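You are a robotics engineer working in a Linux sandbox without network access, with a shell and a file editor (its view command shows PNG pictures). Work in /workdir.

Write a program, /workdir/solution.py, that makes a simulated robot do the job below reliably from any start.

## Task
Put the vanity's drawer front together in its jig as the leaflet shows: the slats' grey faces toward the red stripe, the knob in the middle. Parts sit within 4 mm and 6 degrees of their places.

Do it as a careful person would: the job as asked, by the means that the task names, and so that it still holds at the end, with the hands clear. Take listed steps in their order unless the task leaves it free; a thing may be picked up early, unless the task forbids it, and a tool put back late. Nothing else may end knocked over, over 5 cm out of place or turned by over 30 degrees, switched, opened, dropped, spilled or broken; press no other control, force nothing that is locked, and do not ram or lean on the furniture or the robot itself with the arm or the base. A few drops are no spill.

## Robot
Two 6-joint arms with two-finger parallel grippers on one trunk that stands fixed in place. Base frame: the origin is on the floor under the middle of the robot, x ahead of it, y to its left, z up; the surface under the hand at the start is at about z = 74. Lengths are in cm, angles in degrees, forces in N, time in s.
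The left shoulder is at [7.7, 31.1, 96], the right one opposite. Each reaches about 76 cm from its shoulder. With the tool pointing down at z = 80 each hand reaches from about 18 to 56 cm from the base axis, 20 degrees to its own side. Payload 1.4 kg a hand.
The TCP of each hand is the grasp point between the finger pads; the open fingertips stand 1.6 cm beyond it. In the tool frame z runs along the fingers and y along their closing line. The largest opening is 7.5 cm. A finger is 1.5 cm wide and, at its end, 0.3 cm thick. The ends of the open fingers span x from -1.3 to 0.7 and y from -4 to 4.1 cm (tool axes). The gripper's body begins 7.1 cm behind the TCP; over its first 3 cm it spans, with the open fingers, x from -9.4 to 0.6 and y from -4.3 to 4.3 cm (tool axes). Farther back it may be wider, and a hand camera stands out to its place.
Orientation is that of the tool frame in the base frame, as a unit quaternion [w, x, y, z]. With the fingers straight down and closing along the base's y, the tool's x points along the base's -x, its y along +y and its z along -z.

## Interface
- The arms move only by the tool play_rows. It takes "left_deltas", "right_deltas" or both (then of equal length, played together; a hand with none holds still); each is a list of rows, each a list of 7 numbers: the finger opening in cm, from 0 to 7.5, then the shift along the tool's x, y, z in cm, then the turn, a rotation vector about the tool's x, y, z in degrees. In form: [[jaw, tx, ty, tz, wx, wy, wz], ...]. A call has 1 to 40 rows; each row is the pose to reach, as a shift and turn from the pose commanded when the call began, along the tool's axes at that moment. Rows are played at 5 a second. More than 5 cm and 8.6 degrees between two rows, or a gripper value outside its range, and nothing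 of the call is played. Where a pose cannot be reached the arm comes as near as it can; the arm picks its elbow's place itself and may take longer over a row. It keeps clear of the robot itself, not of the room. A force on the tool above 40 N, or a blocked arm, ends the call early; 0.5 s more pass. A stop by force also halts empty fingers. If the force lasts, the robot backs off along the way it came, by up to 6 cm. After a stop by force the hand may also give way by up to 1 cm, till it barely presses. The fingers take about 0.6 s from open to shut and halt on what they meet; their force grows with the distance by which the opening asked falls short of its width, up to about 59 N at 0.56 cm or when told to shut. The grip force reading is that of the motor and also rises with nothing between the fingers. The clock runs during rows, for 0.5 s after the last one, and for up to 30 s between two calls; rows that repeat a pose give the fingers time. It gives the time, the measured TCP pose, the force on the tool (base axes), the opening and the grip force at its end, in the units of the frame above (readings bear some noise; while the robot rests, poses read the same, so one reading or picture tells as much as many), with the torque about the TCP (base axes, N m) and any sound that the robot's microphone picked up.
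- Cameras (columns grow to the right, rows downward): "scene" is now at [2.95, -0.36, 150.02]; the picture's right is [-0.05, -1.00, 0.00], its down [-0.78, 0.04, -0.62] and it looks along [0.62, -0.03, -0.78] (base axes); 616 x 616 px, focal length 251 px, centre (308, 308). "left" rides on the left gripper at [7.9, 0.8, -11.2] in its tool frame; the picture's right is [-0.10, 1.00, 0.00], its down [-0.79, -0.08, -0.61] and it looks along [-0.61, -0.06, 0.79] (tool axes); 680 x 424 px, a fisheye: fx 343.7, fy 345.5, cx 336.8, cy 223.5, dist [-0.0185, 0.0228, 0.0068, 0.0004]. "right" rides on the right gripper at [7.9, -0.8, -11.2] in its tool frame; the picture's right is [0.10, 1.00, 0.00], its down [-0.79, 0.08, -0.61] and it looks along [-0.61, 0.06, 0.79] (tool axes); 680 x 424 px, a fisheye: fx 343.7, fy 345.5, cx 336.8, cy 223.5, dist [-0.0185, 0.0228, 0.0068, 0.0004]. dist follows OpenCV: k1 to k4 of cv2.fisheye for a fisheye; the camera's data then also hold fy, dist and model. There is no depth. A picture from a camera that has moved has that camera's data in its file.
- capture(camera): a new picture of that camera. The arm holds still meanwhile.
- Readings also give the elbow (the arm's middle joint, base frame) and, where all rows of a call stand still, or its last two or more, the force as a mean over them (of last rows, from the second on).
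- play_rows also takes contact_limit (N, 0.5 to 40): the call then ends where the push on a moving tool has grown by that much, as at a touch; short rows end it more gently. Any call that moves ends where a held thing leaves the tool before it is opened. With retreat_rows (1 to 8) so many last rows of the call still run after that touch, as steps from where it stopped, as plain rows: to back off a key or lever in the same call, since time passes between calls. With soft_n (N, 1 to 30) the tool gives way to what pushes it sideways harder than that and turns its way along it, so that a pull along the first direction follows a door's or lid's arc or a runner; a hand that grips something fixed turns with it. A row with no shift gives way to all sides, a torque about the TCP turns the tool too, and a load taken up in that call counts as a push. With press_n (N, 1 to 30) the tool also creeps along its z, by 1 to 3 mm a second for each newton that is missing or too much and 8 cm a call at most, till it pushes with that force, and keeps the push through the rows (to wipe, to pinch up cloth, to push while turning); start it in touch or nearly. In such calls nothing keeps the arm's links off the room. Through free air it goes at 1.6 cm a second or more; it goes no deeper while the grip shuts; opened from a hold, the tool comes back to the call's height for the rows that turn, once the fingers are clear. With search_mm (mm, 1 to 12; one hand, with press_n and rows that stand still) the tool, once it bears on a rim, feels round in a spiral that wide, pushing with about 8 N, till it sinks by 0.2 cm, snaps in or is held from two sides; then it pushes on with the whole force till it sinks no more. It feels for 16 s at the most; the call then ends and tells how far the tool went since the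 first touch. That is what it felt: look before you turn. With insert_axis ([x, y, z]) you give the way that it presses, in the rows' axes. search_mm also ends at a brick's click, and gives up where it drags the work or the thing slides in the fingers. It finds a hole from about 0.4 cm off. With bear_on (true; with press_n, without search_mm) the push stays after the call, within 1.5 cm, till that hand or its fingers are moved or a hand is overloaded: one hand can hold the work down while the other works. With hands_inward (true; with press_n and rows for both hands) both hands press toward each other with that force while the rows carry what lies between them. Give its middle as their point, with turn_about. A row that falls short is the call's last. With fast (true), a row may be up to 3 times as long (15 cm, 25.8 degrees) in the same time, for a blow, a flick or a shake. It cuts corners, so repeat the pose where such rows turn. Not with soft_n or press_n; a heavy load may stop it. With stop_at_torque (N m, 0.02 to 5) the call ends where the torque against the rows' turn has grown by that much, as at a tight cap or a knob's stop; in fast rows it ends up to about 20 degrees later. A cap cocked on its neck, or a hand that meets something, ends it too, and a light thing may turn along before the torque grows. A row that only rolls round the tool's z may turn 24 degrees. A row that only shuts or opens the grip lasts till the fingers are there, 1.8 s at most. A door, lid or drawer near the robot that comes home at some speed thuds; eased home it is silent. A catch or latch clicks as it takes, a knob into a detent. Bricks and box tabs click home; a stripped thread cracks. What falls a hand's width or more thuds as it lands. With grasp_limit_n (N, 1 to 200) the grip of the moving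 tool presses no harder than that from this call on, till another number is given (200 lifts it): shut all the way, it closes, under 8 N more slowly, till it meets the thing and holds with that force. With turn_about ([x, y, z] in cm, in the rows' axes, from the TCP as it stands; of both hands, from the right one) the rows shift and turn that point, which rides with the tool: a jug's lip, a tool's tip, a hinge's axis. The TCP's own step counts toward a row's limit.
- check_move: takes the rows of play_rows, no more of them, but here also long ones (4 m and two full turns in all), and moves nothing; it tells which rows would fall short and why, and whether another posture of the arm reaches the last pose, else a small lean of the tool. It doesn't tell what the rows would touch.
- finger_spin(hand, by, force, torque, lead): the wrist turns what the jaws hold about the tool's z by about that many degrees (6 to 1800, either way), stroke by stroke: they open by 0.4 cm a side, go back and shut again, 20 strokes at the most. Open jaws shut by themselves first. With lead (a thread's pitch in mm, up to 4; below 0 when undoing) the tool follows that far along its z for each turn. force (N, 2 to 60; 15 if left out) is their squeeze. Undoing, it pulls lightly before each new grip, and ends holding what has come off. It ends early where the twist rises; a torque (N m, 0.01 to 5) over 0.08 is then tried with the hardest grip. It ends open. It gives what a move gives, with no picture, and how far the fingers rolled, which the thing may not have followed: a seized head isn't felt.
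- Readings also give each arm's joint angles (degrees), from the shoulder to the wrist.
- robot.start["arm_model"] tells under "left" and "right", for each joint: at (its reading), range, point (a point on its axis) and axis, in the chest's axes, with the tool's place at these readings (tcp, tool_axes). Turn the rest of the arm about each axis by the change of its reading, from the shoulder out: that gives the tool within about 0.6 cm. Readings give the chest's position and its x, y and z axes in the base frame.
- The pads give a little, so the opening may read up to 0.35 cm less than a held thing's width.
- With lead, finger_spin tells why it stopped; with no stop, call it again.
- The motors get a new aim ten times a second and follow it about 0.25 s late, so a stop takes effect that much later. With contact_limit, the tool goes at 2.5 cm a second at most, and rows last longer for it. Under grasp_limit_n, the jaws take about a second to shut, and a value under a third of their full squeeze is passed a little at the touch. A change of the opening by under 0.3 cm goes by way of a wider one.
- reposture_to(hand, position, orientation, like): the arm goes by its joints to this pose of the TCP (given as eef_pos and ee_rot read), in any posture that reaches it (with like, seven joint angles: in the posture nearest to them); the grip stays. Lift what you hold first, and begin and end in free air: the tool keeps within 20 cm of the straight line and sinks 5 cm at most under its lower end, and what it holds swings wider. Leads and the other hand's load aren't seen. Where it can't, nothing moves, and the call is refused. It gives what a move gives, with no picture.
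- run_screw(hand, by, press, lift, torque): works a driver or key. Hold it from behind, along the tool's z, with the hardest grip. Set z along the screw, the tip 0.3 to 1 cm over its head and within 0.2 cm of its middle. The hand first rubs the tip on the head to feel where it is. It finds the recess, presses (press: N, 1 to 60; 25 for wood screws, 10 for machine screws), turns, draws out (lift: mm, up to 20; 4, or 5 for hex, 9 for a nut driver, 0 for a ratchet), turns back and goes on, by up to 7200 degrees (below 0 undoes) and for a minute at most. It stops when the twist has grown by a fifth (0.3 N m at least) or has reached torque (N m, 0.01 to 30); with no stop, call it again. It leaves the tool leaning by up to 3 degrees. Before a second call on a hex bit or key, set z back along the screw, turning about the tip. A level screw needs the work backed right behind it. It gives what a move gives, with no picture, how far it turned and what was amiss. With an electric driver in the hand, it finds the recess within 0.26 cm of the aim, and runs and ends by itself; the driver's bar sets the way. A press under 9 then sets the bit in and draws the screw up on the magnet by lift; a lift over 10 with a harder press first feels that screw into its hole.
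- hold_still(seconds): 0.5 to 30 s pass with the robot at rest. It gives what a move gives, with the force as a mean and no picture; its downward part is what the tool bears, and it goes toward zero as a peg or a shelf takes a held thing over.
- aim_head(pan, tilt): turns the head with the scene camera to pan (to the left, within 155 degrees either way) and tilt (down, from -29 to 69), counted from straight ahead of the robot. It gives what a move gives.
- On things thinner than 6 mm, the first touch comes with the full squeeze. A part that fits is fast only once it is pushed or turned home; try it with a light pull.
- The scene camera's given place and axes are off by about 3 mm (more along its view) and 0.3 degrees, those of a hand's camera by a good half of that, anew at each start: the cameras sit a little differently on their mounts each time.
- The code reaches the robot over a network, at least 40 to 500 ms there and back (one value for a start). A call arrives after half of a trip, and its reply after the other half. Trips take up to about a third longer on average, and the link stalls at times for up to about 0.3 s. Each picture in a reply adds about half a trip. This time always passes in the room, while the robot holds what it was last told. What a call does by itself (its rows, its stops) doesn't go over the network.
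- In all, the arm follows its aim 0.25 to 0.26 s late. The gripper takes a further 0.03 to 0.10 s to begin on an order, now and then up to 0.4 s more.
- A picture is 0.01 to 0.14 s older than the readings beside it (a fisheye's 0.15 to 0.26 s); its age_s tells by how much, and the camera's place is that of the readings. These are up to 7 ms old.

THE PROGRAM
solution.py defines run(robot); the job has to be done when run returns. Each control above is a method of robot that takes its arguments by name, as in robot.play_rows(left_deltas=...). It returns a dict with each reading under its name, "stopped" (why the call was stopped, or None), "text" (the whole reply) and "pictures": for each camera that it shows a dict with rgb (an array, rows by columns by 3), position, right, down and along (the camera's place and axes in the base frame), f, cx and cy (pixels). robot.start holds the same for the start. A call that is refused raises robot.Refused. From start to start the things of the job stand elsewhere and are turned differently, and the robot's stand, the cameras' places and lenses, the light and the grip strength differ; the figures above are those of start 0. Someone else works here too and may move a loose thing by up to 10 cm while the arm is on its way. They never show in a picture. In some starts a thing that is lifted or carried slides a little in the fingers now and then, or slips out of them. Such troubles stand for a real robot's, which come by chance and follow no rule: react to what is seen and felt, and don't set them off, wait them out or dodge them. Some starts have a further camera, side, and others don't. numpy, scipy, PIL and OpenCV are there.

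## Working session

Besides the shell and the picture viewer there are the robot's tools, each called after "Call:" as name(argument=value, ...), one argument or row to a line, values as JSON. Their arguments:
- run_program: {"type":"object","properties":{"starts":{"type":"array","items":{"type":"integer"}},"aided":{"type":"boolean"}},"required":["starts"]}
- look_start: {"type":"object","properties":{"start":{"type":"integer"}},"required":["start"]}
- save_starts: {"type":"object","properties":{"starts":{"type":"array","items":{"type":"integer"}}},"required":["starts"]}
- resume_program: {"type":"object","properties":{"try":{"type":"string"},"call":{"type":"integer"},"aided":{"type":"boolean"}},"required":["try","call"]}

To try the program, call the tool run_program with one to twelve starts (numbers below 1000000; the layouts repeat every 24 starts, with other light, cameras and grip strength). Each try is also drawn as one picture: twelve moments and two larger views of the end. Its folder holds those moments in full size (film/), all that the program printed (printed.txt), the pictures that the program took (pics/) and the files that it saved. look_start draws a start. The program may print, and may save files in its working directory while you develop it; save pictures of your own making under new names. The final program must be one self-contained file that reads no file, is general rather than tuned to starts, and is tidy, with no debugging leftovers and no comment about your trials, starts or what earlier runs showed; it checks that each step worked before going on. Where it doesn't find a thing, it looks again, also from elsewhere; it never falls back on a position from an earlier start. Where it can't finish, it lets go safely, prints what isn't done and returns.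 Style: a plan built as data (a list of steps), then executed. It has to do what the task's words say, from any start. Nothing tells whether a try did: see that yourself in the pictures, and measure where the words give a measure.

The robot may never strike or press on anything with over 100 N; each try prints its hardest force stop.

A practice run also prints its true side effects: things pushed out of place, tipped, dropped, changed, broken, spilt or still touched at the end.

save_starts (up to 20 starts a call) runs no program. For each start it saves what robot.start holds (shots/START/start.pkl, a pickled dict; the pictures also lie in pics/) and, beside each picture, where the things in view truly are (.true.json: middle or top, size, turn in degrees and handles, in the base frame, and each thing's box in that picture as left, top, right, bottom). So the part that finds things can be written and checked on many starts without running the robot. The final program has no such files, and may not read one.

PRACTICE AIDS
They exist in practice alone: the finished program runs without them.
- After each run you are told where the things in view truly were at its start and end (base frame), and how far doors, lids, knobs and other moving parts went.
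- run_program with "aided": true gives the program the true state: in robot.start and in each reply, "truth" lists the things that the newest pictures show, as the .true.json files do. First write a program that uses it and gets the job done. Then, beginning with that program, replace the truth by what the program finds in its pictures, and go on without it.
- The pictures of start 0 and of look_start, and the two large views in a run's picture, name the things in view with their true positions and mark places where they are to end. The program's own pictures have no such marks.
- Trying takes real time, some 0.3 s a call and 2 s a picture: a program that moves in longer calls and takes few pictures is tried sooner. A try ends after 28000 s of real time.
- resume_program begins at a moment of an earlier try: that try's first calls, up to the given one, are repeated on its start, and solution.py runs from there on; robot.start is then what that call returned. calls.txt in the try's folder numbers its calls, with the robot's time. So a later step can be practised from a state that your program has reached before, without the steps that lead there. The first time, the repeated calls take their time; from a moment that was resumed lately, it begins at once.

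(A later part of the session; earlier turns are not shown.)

```bash
cd /workdir; cat dev/kin.py dev/ex_base.py dev/dbg.py dev/mont.py; cat dev/calib.py
```

```text
import numpy as np
from scipy.spatial.transform import Rotation as Rot
def rotv(v): return Rot.from_rotvec(np.asarray(v,float),degrees=True).as_matrix()
def logr(R): return Rot.from_matrix(R).as_rotvec(degrees=True)
def T(R=np.eye(3),p=(0,0,0)):
    M=np.eye(4);M[:3,:3]=R;M[:3,3]=p;return M
def tool(p,heading=0,pitch=0,roll=0):
    return T(rotv([0,0,heading])@rotv([roll,0,0])@rotv([0,-pitch,0])@np.diag([-1.,1,-1]),p)
class Kin:
    def __init__(s,m,chest):
        k=[0,1,3,4,5,6]
        s.at=np.array(m['at'])[k]; s.rng=np.array(m['range'])[k]
        s.pt=np.array(m['point'])[k]+chest; s.ax=np.array(m['axis'])[k]; s.ax/=np.linalg.norm(s.ax,axis=1)[:,None]
        s.home=T(Rot.from_matrix(np.array(m['tool_axes']).T).as_matrix(),np.array(m['tcp'])+chest)
    def fk(s,q):
        M=np.eye(4);P=[];A=[]
        for i in range(6):
            P.append(M[:3,:3]@s.pt[i]+M[:3,3]);A.append(M[:3,:3]@s.ax[i])
            R=rotv(s.ax[i]*(q[i]-s.at[i]))
            M=M@T(R,s.pt[i]-R@s.pt[i])
        return M@s.home,np.array(P),np.array(A)
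    def ik(s,G,q=None):
        q=np.array(s.at if q is None else q,float)
        for it in range(80):
            M,P,A=s.fk(q)
            e=np.r_[G[:3,3]-M[:3,3],np.radians(logr(G[:3,:3]@M[:3,:3].T))*20]
            if np.linalg.norm(e)<.01:break
            J=np.c_[np.cross(A,M[:3,3]-P),A*20].T
            dq=np.degrees(J.T@np.linalg.solve(J@J.T+1.0*np.eye(6),e))
            dq*=min(1,20/np.abs(dq).max())
            q=np.clip(q+dq,s.rng[:,0],s.rng[:,1])
        return q,np.linalg.norm(e)
import pickle, time
np.set_printoptions(precision=2,suppress=True,linewidth=200)
class Arm:
    def __init__(s,robot,hand):
        s.r=robot;s.h=hand;s.last=robot.start;s.cmd=s.read();s.jaw=7.5
        s.k=Kin(MODEL[hand] if 'arm_model' not in robot.start else robot.start['arm_model'][hand],np.array([0,0,96.]))
    def read(s,rep=None):
        rep=rep or s.last
        q=rep[s.h+'_ee_rot']
        return T(Rot.from_quat([q[1],q[2],q[3],q[0]]).as_matrix(),rep[s.h+'_eef_pos'])
    def q(s): return np.array(s.last[s.h+'_joint angles'])[[0,1,3,4,5,6]]
    def play(s,path,hold=1,**kw):
        I=np.linalg.inv(s.cmd)
        rows=[[s.jaw,*map(float,(I@G)[:3,3]),*map(float,logr((I@G)[:3,:3]))] for G in path]
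        rows+=[rows[-1]]*hold
        t0=time.time()
        s.last=s.r.play_rows(**{s.h+'_deltas':rows},**kw)
        s.cmd=G=path[-1]
        M=s.read()
        qc,_=s.k.ik(G,s.q());qm,_=s.k.ik(M,s.q())
        print(s.h,'go',np.round(G[:3,3],2),'err',np.round(M[:3,3]-G[:3,3],2),np.round(logr(M[:3,:3]@G[:3,:3].T),2),'dq',qm-qc,'F',s.last[s.h+'_wrist_force'],'w',s.last[s.h+'_width'],s.last['stopped'],'t',s.last['t'],round(time.time()-t0,1))
        if s.last['stopped'] or 'short' in s.last['text']: print(s.last['text']); s.cmd=M
        return s.last
    def go(s,G,jaw=None,v=3.0,w=6.0,hold=1,**kw):
        if jaw is not None:s.jaw=jaw
        q1,e=s.k.ik(G,s.q())
        if e>.05: print('unreachable',G[:3,3],q1);return None
        D=np.linalg.inv(s.cmd)@G
        t=D[:3,3];r=logr(D[:3,:3])
        n=int(max(1,np.ceil(np.linalg.norm(t)/v),np.ceil(np.linalg.norm(r)/w)))
        path=[s.cmd@T(rotv(r*k/n),t*k/n) for k in range(1,n+1)]
        q=q0=s.k.ik(s.cmd,s.q())[0]
        for P in path:
            q,e=s.k.ik(P,q)
            if e>.05:
                n=int(n*1.3)+1
                path=[s.k.fk(q0+(q1-q0)*k/n)[0] for k in range(1,n+1)];print('joint path');break
        return s.play(path,hold,**kw)
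LOG=[]
def snap(robot,cam,tag=''):
    r=robot.capture(camera=cam)
    LOG.append((tag,cam,r))
    return r
def dump(): pickle.dump(LOG,open('log.pkl','wb'))
def overlay(view,things,scale=2,crop=None,fitted=None,gain=1.4,flip=True):
    im=cv2.resize(np.clip(view.rgb*gain,0,255).astype(np.uint8),None,fx=scale,fy=scale,interpolation=cv2.INTER_CUBIC)
    e=Edges(view,things,fitted or things,3)
    ok=((np.abs(e.shift)<1.6)&(e.strength>.1)).any(1)
    for m,n,o in zip(e.middle,e.normal,ok):
        t=np.array([-n[1],n[0]])*(2.0 if view.dist is not None else 1)
        a=((m-t+.5)*scale-.5)*16;b=((m+t+.5)*scale-.5)*16
        cv2.line(im,tuple(a.astype(int)),tuple(b.astype(int)),(0,255,255) if o else (255,0,255),1,cv2.LINE_AA,4)
    if crop: im=im[crop[1]*scale:crop[3]*scale,crop[0]*scale:crop[2]*scale]
    if flip and view.dist is not None: im=im[::-1,::-1]
    return np.ascontiguousarray(im)
def tile(ims,out,cols=2):
    h=max(i.shape[0] for i in ims);w=max(i.shape[1] for i in ims)
    W=np.zeros((h*((len(ims)+cols-1)//cols),w*cols,3),np.uint8)
    for k,i in enumerate(ims): W[k//cols*h:k//cols*h+i.shape[0],k%cols*w:k%cols*w+i.shape[1]]=i
    cv2.imwrite(out,W[...,::-1])
def from_truth(t):
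    c=np.array(t['centre'],float);h=t['yaw']+90
    kind={'drawer stile':'stile','plain slat':'slat','knob slat':'knob','grooved rail':'rail','slotted strip':'strip'}.get(t['name'])
    P=pose(c,(0,0,h))
    if kind=='knob': P=P@pose((1.4,0,0.1),(0,-t['tilt'],0))
    if kind=='strip': P=P@pose((0,0,-1.3))
    if kind=='rail': P[2,3]=76.25
    return kind,P
np.set_printoptions(precision=2,suppress=True,linewidth=200)
import sys
from PIL import Image, ImageDraw
def mont(files,out,cols=2,scale=1.0,rot=True):
    ims=[]
    for f in files:
        im=Image.open(f).convert('RGB')
        if rot and im.size==(680,424): im=im.rotate(180)
        im=im.resize((int(im.width*scale),int(im.height*scale)),Image.LANCZOS)
        ImageDraw.Draw(im).text((3,3),f.split('/')[-1],fill=(255,255,0))
        ims.append(im)
    w=max(i.width for i in ims);h=max(i.height for i in ims)
    W=Image.new('RGB',(w*cols,h*((len(ims)+cols-1)//cols)))
    for i,im in enumerate(ims): W.paste(im,((i%cols)*w,(i//cols)*h))
    W.save(out)
if __name__=='__main__':
    mont(sys.argv[4:],sys.argv[1],int(sys.argv[2]),float(sys.argv[3]))
for f in ('p1_geom','p2_view','shapes_par','dbg'): exec(open(f'dev/{f}.py').read())
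import pickle,json,time
L=pickle.load(open('runs/005_start0/log.pkl','rb'))[:-19]+pickle.load(open('runs/005_start0/log.pkl','rb'))[-10:]
L=[l for l in L if l[0]!='step']
L4=pickle.load(open('runs/004_start0/log.pkl','rb'))
L+=L4[2:9]+L4[-7:]
G.update(bx=4,bx2=4,cx1=2.9,sx0=3.0,sx1=3.9)
try: G.update(json.load(open('dev/G.json')))
except Exception: pass
S=make(G)
tr=json.load(open('shots/0/pics/000_scene.true.json'))['things']
things=[]
for t in tr:
    k,P=from_truth(t);things.append(Thing(S[k],P,name=k))
jig=Thing(S['jig'],pose((48.3,-4.95,74),(0,0,0)),name='jig');things.append(jig)
mask={}
for c in('left','right'):
    m=np.percentile([l[2]['pictures'][c]['rgb'].max(2) for l in L if l[1]==c],85,axis=0)
    sd=np.percentile([np.abs(l[2]['pictures'][c]['rgb'][...,1].astype(float)-l[2]['pictures'][c]['rgb'][...,0]) for l in L if l[1]==c],85,axis=0)
    m=((m<95)&(sd<6)).astype(np.uint8);m[:160]=0;m[390:,190:520]=1
    mask[c]=cv2.dilate(cv2.morphologyEx(m,cv2.MORPH_CLOSE,np.ones((9,9))),np.ones((7,7)))
class MV(View):
    def inside(s,p,margin=3):
        ok=View.inside(s,p,margin);q=np.clip(p.astype(int),0,s.size-1)
        return ok&(s.mask[q[...,1],q[...,0]]==0)
V=[]
for tag,c,r in L:
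    if c=='scene': continue
    v=MV(r['pictures'][c]);v.mask=mask[c];v.c0=v.camera.local.copy();v.r=r;v.c=c
    s=fit([v],things,{v.camera:[.5]*3+[2]*3},radii=(24,10,5))
    print(len(V),c,np.array(list(s.values())),twist(inv(v.c0)@v.camera.local))
    V.append(v)
keys=[k for k in G if k not in ()]
free={v.camera:[1]*3+[3]*3 for v in V}
for t in things: free[t]=[.1,.1,.0,.0,.0,.5] if t.name in('strip','rail') else [1,1,0,0,0,1] if t.name=='jig' else [.1,.1,.02,.3,1,.5]
pri={t:t.local.copy() for t in free}
sp=np.concatenate([np.maximum(s,1e-4) for s in free.values()])
for it in range(7):
    S=make(G)
    for t in things: t.shape=S[t.name]
    dS=[]
    for k in keys:
        S2=make({**G,k:G[k]+.0021})
        d={}
        for n in S:
            m0=S[n].ends.mean(1);m1=S2[n].ends.mean(1)
            if m0.shape!=m1.shape or np.abs(m0-m1).max()>.01: print('topology',k,n);d[n]=m0*0
            else: d[n]=(m1-m0)/.0021
        dS.append(d)
    Js=[];sh=[];st=[];tw=[]
    for v in V:
        e=Edges(v,things,things,[6,5,4,3,3,3,3][it])
        J=e.slopes(things,free)*sp
        ac=np.stack([((v.pixels(e.points+d)-e.middle)*e.normal).sum(1) for d in .02*np.eye(3)],1)/.02
        Jp=np.zeros((len(J),len(keys)))
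        for i,t in enumerate(things):
            m=e.owner==i
            for j in range(len(keys)): Jp[m,j]=((dS[j][t.name][e.source[m]]@t.world[:3,:3].T)*ac[m]).sum(1)
        Js.append(np.c_[J,Jp*.2]);sh.append(e.shift);st.append(e.strength);tw.append(e.trust)
    J=np.vstack(Js);sh=np.vstack(sh);st=np.vstack(st);tw=np.concatenate(tw)
    dr=np.r_[np.concatenate([twist(inv(pri[t])@t.local) for t in free])/sp,np.zeros(len(keys))]
    x=np.zeros(J.shape[1])
    for b in ((3,2,1.5,1.2,1) if it<2 else (1.5,1,.8,.8)):
        w=st*np.exp(-.5*((sh-(J@x)[:,None])/b)**2);w/=.05+w.sum(1,keepdims=True)
        H=J.T@(J*(tw*w.sum(1)/b**2)[:,None])+np.eye(len(x))
        x=np.linalg.solve(H,J.T@(tw*(w*sh).sum(1)/b**2)-dr)
    for t,s in zip(free,(x[:len(sp)]*sp).reshape(-1,6)): t.local=t.local@pose(s[:3],s[3:])
    for k,d in zip(keys,x[len(sp):]*.2): G[k]=float(G[k]+d)
    G['leadz']=max(G['leadz'],.05);G['lead']=max(G['lead'],.03)
    print(it,np.sqrt((w*(sh-(J@x)[:,None])**2).sum()/w.sum()),{k:round(G[k],3) for k in keys})
print(dict(zip(keys,(np.sqrt(np.diag(np.linalg.inv(H)))[len(sp):]*.2).round(3).tolist())))
json.dump(G,open('dev/G.json','w'))
for t in things: print(t.name,twist(t.local),twist(inv(pri[t])@t.local))
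for i,v in enumerate(V): print(i,v.c,twist(inv(v.c0)@v.camera.local))
pickle.dump([(v.c,v.r,v.c0,v.camera.local) for v in V],open('dev/cams.pkl','wb'))
S=make(G)
for t in things: t.shape=S[t.name]
tile([overlay(V[1],things,3,(0,0,370,200)),overlay(V[7],things,3,(200,0,570,240)),overlay(V[12],things,3,(240,0,610,220)),overlay(V[-13],things,3,(100,100,470,340))],'v/a.png')
```

```bash
cd /workdir; ls v start0/pics runs/006_start0 runs/006_start0/pics | head -120; cat shots/0/pics/000_scene.true.json | head -60
```

```text
runs/006_start0:
calls.txt
film
film.png
log.pkl
pics
printed.txt
solution.py

runs/006_start0/pics:
000_left.json
000_left.png
000_right.json
000_right.png
000_scene.json
000_scene.png
005_left.json
005_left.png
007_left.json
007_left.png
010_left.json
010_left.png
012_left.json
012_left.png
014_left.json
014_left.png
017_right.json
017_right.png
019_right.json
019_right.png
021_right.json
021_right.png
025_right.json
025_right.png
028_right.json
028_right.png
030_scene.json
030_scene.png
033_left.json
033_left.png
035_left.json
035_left.png
038_left.json
038_left.png
040_left.json
040_left.png
042_left.json
042_left.png
044_left.json
044_left.png
047_left.json
047_left.png
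049_left.json
049_left.png
075_left.json
075_left.png
078_left.json
078_left.png
080_left.json
080_left.png
083_left.json
083_left.png
085_left.json
085_left.png
088_left.json
088_left.png
090_left.json
090_left.png
093_left.json
093_left.png

start0/pics:
000_left.json
000_left.png
000_right.json
000_right.png
000_scene.json
000_scene.png

v:
a.png
b.png
c.png
{"time_s": 0.0, "things": [{"name": "drawer stile", "centre": [44.3, 17.0, 80.1], "size": [3.8, 2.0, 9.8], "yaw": -107.0, "tilt": 0, "foot_top_z": [75.2, 85.0], "box": [240, 336, 256, 354]}, {"name": "plain slat", "centre": [46.2, 23.2, 80.1], "size": [3.2, 0.8, 9.8], "yaw": -107.0, "tilt": 0, "foot_top_z": [75.2, 85.0], "box": [221, 331, 238, 349]}, {"name": "plain slat", "centre": [49.9, 35.3, 80.1], "size": [3.2, 0.8, 9.8], "yaw": -107.0, "tilt": 0, "foot_top_z": [75.2, 85.0], "box": [184, 323, 203, 341]}, {"name": "knob slat", "centre": [46.6, 29.9, 80.0], "size": [3.2, 3.6, 9.8], "yaw": -107.0, "tilt": 2, "foot_top_z": [75.1, 85.0], "box": [201, 328, 220, 347]}, {"name": "plain slat", "centre": [56.4, -17.4, 80.1], "size": [3.2, 0.8, 9.8], "yaw": -103.0, "tilt": 0, "foot_top_z": [75.2, 85.0], "box": [344, 301, 357, 319]}, {"name": "plain slat", "centre": [53.3, -31.1, 80.1], "size": [3.2, 0.8, 9.8], "yaw": -103.0, "tilt": 0, "foot_top_z": [75.2, 85.0], "box": [384, 307, 400, 325]}, {"name": "drawer stile", "centre": [54.9, -24.2, 80.1], "size": [3.8, 2.0, 9.8], "yaw": -103.0, "tilt": 0, "foot_top_z": [75.2, 85.0], "box": [363, 304, 378, 322]}, {"name": "grooved rail", "centre": [34.4, -25.2, 76.2], "size": [23.8, 2.0, 4.5], "yaw": -91.0, "tilt": 0, "foot_top_z": [74.0, 78.5], "box": [345, 368, 426, 381]}, {"name": "slotted strip", "centre": [47.1, 26.0, 75.3], "size": [25.0, 7.0, 2.6], "yaw": -107.0, "tilt":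 0, "foot_top_z": [74.0, 76.6], "box": [186, 332, 263, 366]}, {"name": "slotted strip", "centre": [54.4, -26.2, 75.3], "size": [25.0, 7.0, 2.6], "yaw": -103.0, "tilt": 0, "foot_top_z": [74.0, 76.6], "box": [338, 311, 411, 338]}]}
```

View /workdir/start0/pics/000_scene.png

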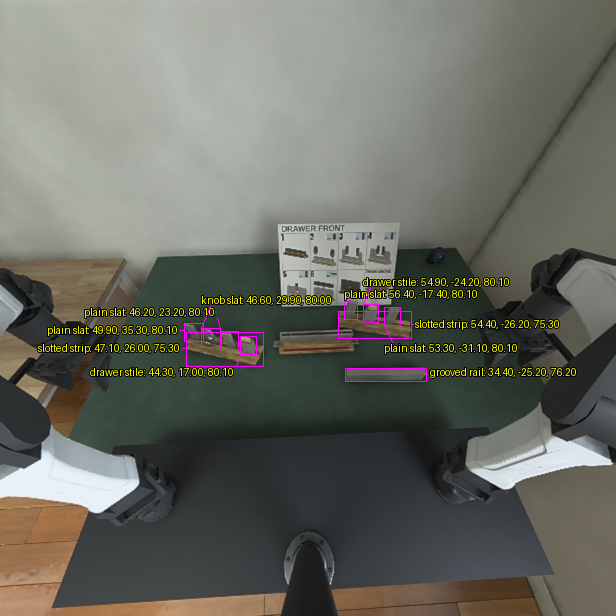

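View /workdir/v/a.png

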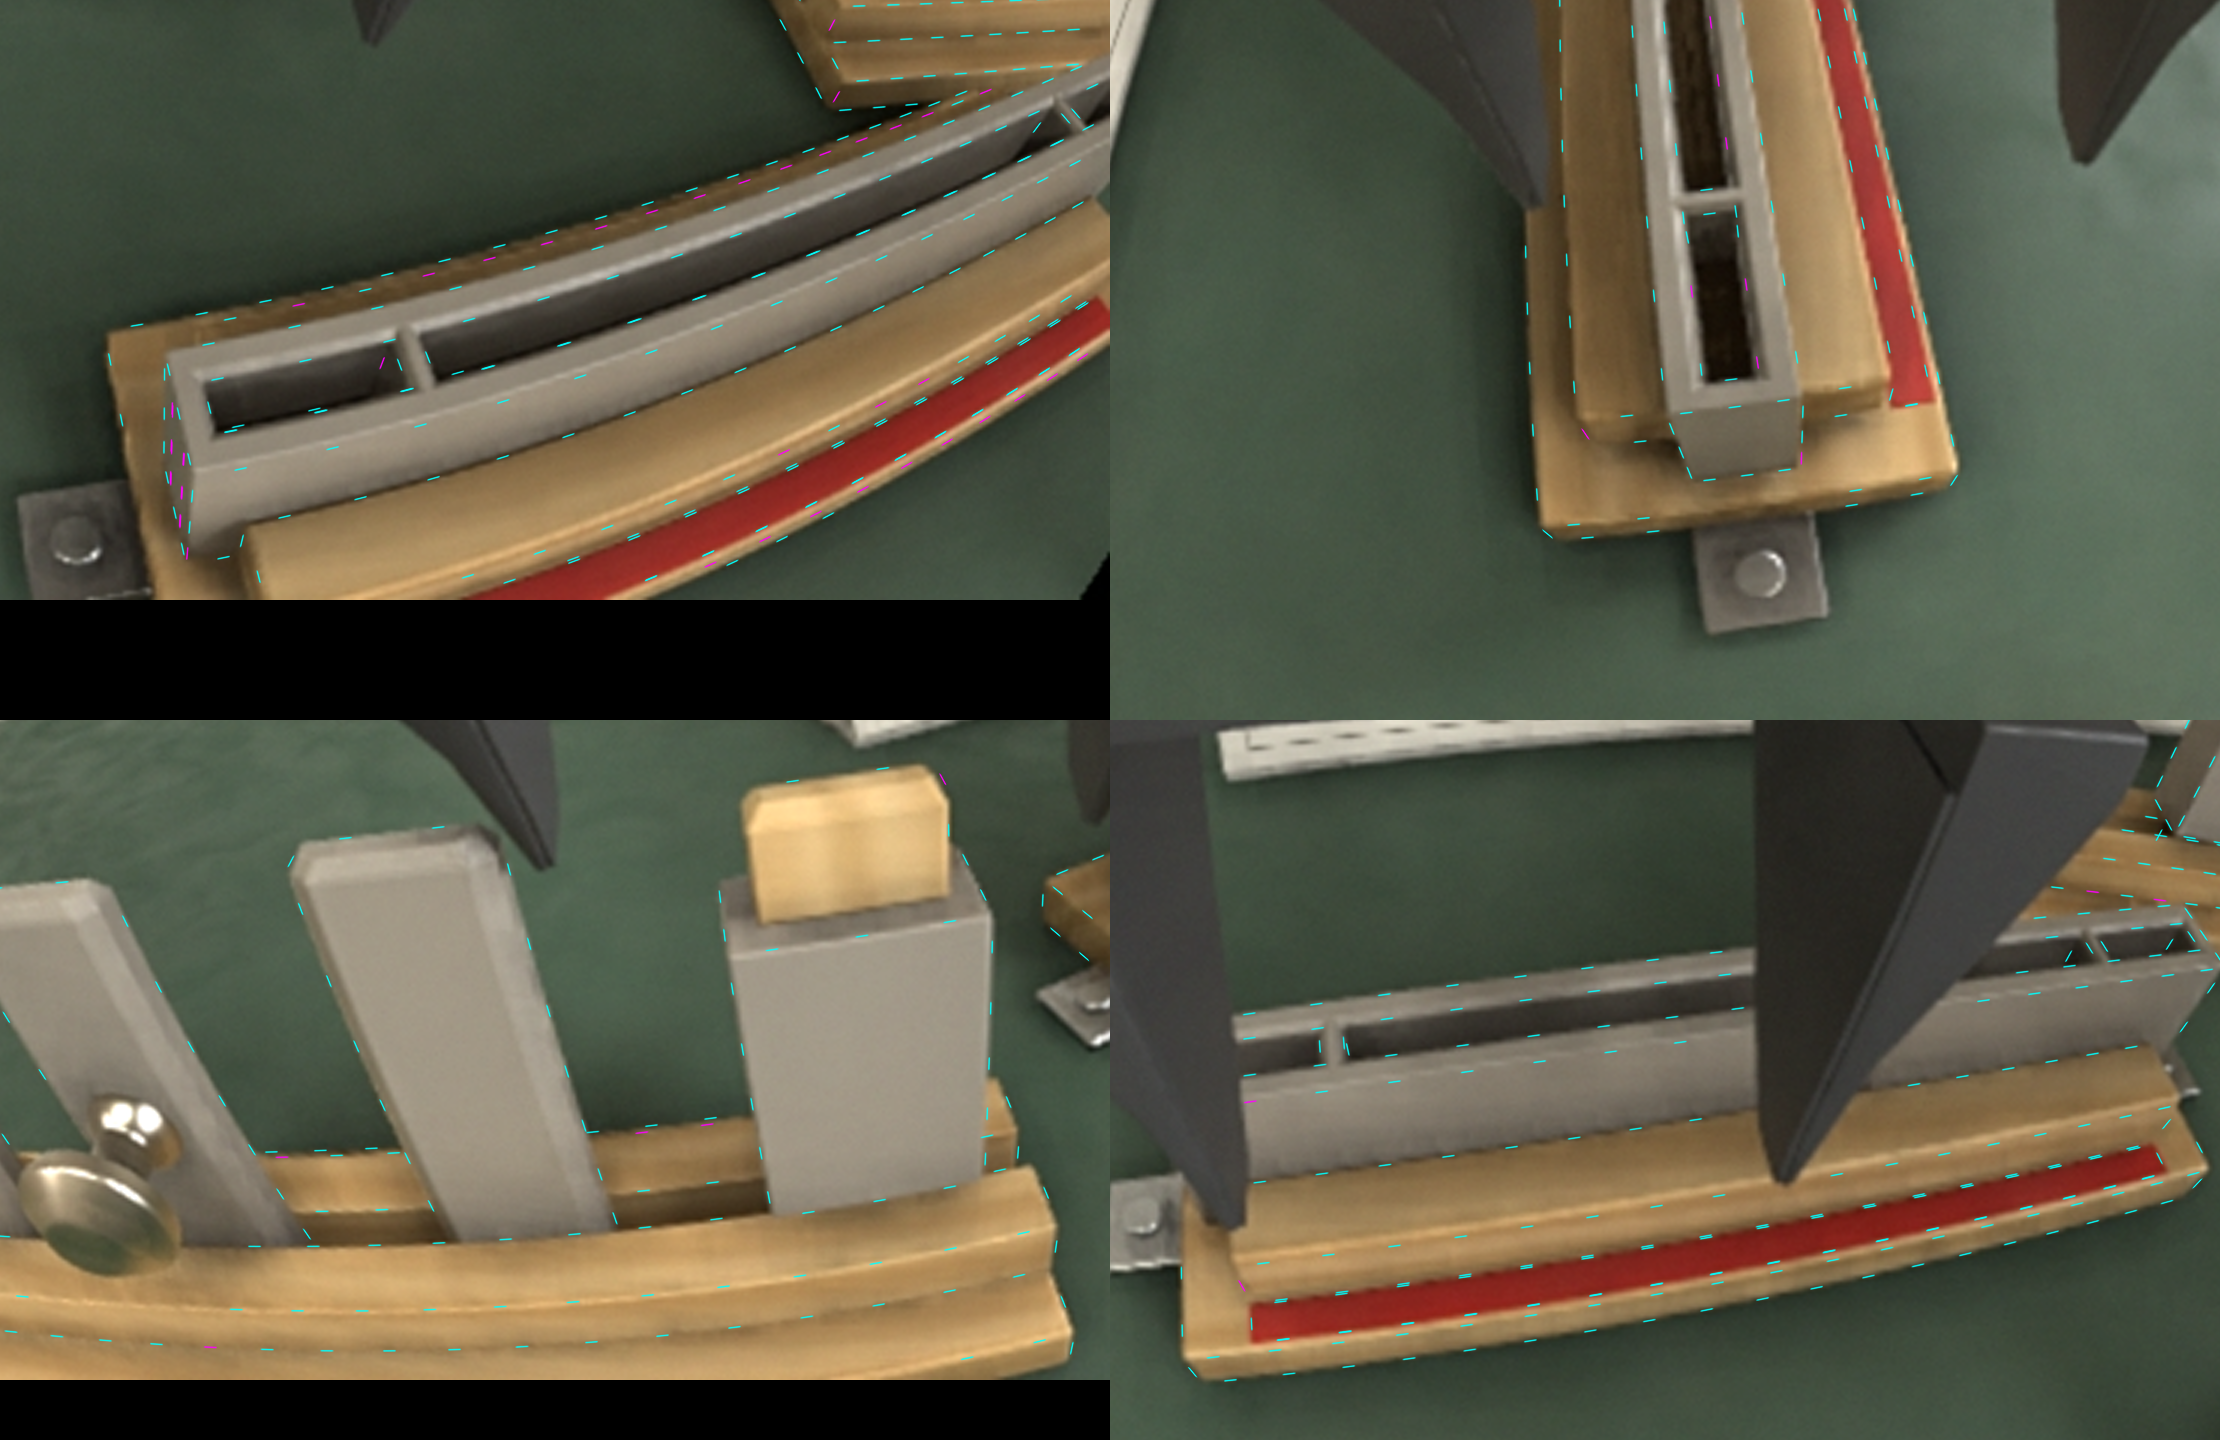

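```bash
cd /workdir; python3 dev/mont.py v/b.png 4 0.8 $(for i in 1 2 3 4 5 6 7 8 9 10 11 12; do echo shots/$i/pics/000_scene.png; done); python3 -c "
import pickle
s=pickle.load(open('shots/1/start.pkl','rb'))
print(s.keys()); print(s['pictures'].keys()); print({k:v for k,v in s['pictures']['left'].items() if k!='rgb'}); print(s['arm_model']['left'])
for i in range(24):
    s=pickle.load(open(f'shots/{i}/start.pkl','rb')); print(i,list(s['pictures']),s['left_eef_pos'],s['right_eef_pos'],s['head pan, tilt'],s['chest position'],s['pictures']['scene']['f'], s['pictures']['scene']['rgb'].shape, s['pictures']['left']['rgb'].shape)
"
```

```text
dict_keys(['stopped', 'text', 't', 'left_eef_pos', 'left_ee_rot', 'left_wrist_force', 'left_torque', 'left_width', 'left_finger_force', 'left_joint angles', 'left_elbow', 'right_eef_pos', 'right_ee_rot', 'right_wrist_force', 'right_torque', 'right_width', 'right_finger_force', 'right_joint angles', 'right_elbow', 'chest position', 'chest axes', 'head pan, tilt', 'pictures', 'arm_model'])
dict_keys(['scene', 'right', 'left', 'side'])
{'position': array([ 22.87,  13.6 , 109.29]), 'right': array([ 0.0992,  0.995 , -0.0092]), 'down': array([ 0.7866, -0.0728,  0.6132]), 'along': array([ 0.6094, -0.0681, -0.7899]), 'f': 343.7, 'cx': 336.8, 'cy': 223.5, 'fy': 345.5, 'dist': array([-0.0185,  0.0228,  0.0068,  0.0004]), 'model': 'fisheye', 'age_s': 0.166}
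{'at': [30.46, 14.53, 0.0, 88.06, 77.2, 89.62, 30.33], 'range': [[-148.0, 173.0], [-88.0, 118.0], [0.0, 0.0], [2.0, 175.0], [-88.0, 88.0], [2.0, 178.0], [-118.0, 118.0]], 'point': [[6.0, 30.0, -4.09], [7.72, 28.98, 0.0], [7.72, 28.98, 0.0], [13.43, 25.63, 25.56], [35.17, 12.84, 26.07], [38.6, 10.83, 18.68], [35.2, 12.8, 15.14]], 'axis': [[0.0, 0.0, -1.0], [0.5069, 0.862, 0.0], [0.0, 0.0, 0.0], [0.5069, 0.862, 0.0], [0.5069, 0.862, 0.0], [0.862, -0.5069, 0.0036], [0.0003, 0.0076, 1.0]], 'slides': [False, False, False, False, False, False, False], 'tcp': [30.79, 12.72, 2.04], 'tool_axes': [[-1.0, 0.0023, 0.0003], [0.0023, 1.0, -0.0076], [-0.0003, -0.0076, -1.0]]}
0 ['scene', 'right', 'left'] [25.58, 46.72, 97.82] [26.76, -46.03, 97.9] [-2.8, 51.5] [0.0, -0.02, 96.0] 251.2 (616, 616, 3) (424, 680, 3)
1 ['scene', 'right', 'left', 'side'] [30.8, 12.72, 98.05] [33.93, -20.27, 97.96] [-5.9, 55.8] [-0.01, 0.03, 96.0] 309.5 (616, 616, 3) (424, 680, 3)
2 ['scene', 'right', 'left'] [31.0, 12.11, 98.02] [25.84, -46.94, 98.08] [-1.6, 49.3] [0.0, -0.0, 95.98] 313.9 (616, 616, 3) (424, 680, 3)
3 ['scene', 'right', 'left'] [25.96, 46.87, 101.78] [26.63, -45.84, 102.12] [5.3, 62.2] [0.03, -0.01, 96.0] 259.6 (616, 616, 3) (424, 680, 3)
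4 ['scene', 'right', 'left'] [27.16, 44.74, 97.78] [34.27, -19.93, 97.99] [-2.5, 51.1] [0.01, 0.0, 95.99] 244.3 (616, 616, 3) (424, 680, 3)
5 ['scene', 'right', 'left'] [27.31, 44.21, 97.15] [24.62, -48.32, 97.9] [-8.4, 61.9] [0.01, 0.01, 95.99] 307.2 (616, 616, 3) (424, 680, 3)
6 ['scene', 'right', 'left'] [26.6, 45.71, 102.52] [29.24, -16.14, 102.03] [-0.4, 62.3] [-0.01, -0.0, 96.0] 290.0 (616, 616, 3) (424, 680, 3)
7 ['scene', 'right', 'left'] [30.96, 12.78, 98.02] [25.09, -47.55, 97.88] [-0.1, 58.9] [0.01, -0.0, 96.01] 263.0 (616, 616, 3) (424, 680, 3)
8 ['scene', 'right', 'left'] [28.03, 43.28, 97.72] [23.78, -48.89, 100.17] [-15.9, 48.9] [-0.01, 0.01, 96.02] 244.0 (616, 616, 3) (424, 680, 3)
9 ['scene', 'right', 'left'] [26.77, 45.35, 100.38] [25.47, -47.21, 97.9] [-4.4, 51.5] [-0.01, 0.01, 95.98] 302.6 (616, 616, 3) (424, 680, 3)
10 ['scene', 'right', 'left'] [26.04, 46.95, 102.37] [26.61, -46.09, 97.85] [-5.0, 60.9] [0.01, 0.0, 96.0] 286.4 (616, 616, 3) (424, 680, 3)
11 ['scene', 'right', 'left'] [28.26, 43.25, 97.86] [23.76, -49.31, 97.99] [-5.6, 64.7] [-0.01, 0.02, 96.01] 234.4 (616, 616, 3) (424, 680, 3)
12 ['scene', 'right', 'left'] [27.11, 44.82, 97.85] [24.93, -47.71, 97.85] [-8.1, 60.6] [0.01, 0.01, 95.99] 287.0 (616, 616, 3) (424, 680, 3)
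13 ['scene', 'right', 'left'] [25.94, 47.04, 97.91] [26.61, -45.92, 97.85] [-8.8, 59.6] [-0.0, -0.02, 96.0] 315.6 (616, 616, 3) (424, 680, 3)
14 ['scene', 'right', 'left'] [27.01, 45.23, 100.62] [25.24, -47.18, 102.32] [-1.3, 68.1] [0.0, 0.01, 96.0] 246.6 (616, 616, 3) (424, 680, 3)
15 ['scene', 'right', 'left'] [27.42, 44.12, 100.35] [24.56, -48.48, 100.18] [-11.0, 58.5] [0.01, 0.0, 96.01] 256.0 (616, 616, 3) (424, 680, 3)
16 ['scene', 'right', 'left'] [25.24, 47.23, 102.5] [26.96, -45.23, 97.86] [-4.3, 53.1] [0.0, -0.01, 96.0] 273.9 (616, 616, 3) (424, 680, 3)
17 ['scene', 'right', 'left', 'side'] [30.35, 14.76, 100.22] [25.8, -47.24, 100.73] [-8.2, 49.6] [-0.01, 0.01, 96.01] 288.9 (616, 616, 3) (424, 680, 3)
18 ['scene', 'right', 'left'] [27.04, 45.01, 97.84] [25.06, -47.9, 97.81] [-6.5, 47.5] [-0.0, 0.0, 96.01] 297.9 (616, 616, 3) (424, 680, 3)
19 ['scene', 'right', 'left'] [26.53, 46.21, 100.84] [25.89, -46.82, 97.79] [-2.4, 58.1] [-0.01, 0.01, 95.99] 271.7 (616, 616, 3) (424, 680, 3)
20 ['scene', 'right', 'left', 'side'] [26.5, 45.89, 100.28] [25.89, -46.9, 100.43] [-5.6, 47.8] [0.01, 0.01, 96.0] 253.9 (616, 616, 3) (424, 680, 3)
21 ['scene', 'right', 'left'] [31.01, 12.27, 98.04] [26.0, -46.62, 97.91] [-1.4, 54.4] [0.01, -0.01, 95.99] 280.4 (616, 616, 3) (424, 680, 3)
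22 ['scene', 'right', 'left', 'side'] [26.98, 45.66, 97.9] [25.48, -47.44, 98.1] [-3.4, 50.8] [0.0, -0.01, 96.0] 293.6 (616, 616, 3) (424, 680, 3)
23 ['scene', 'right', 'left'] [31.77, 10.46, 98.02] [26.41, -46.08, 102.01] [-8.2, 51.5] [0.01, -0.01, 95.99] 280.8 (616, 616, 3) (424, 680, 3)
```

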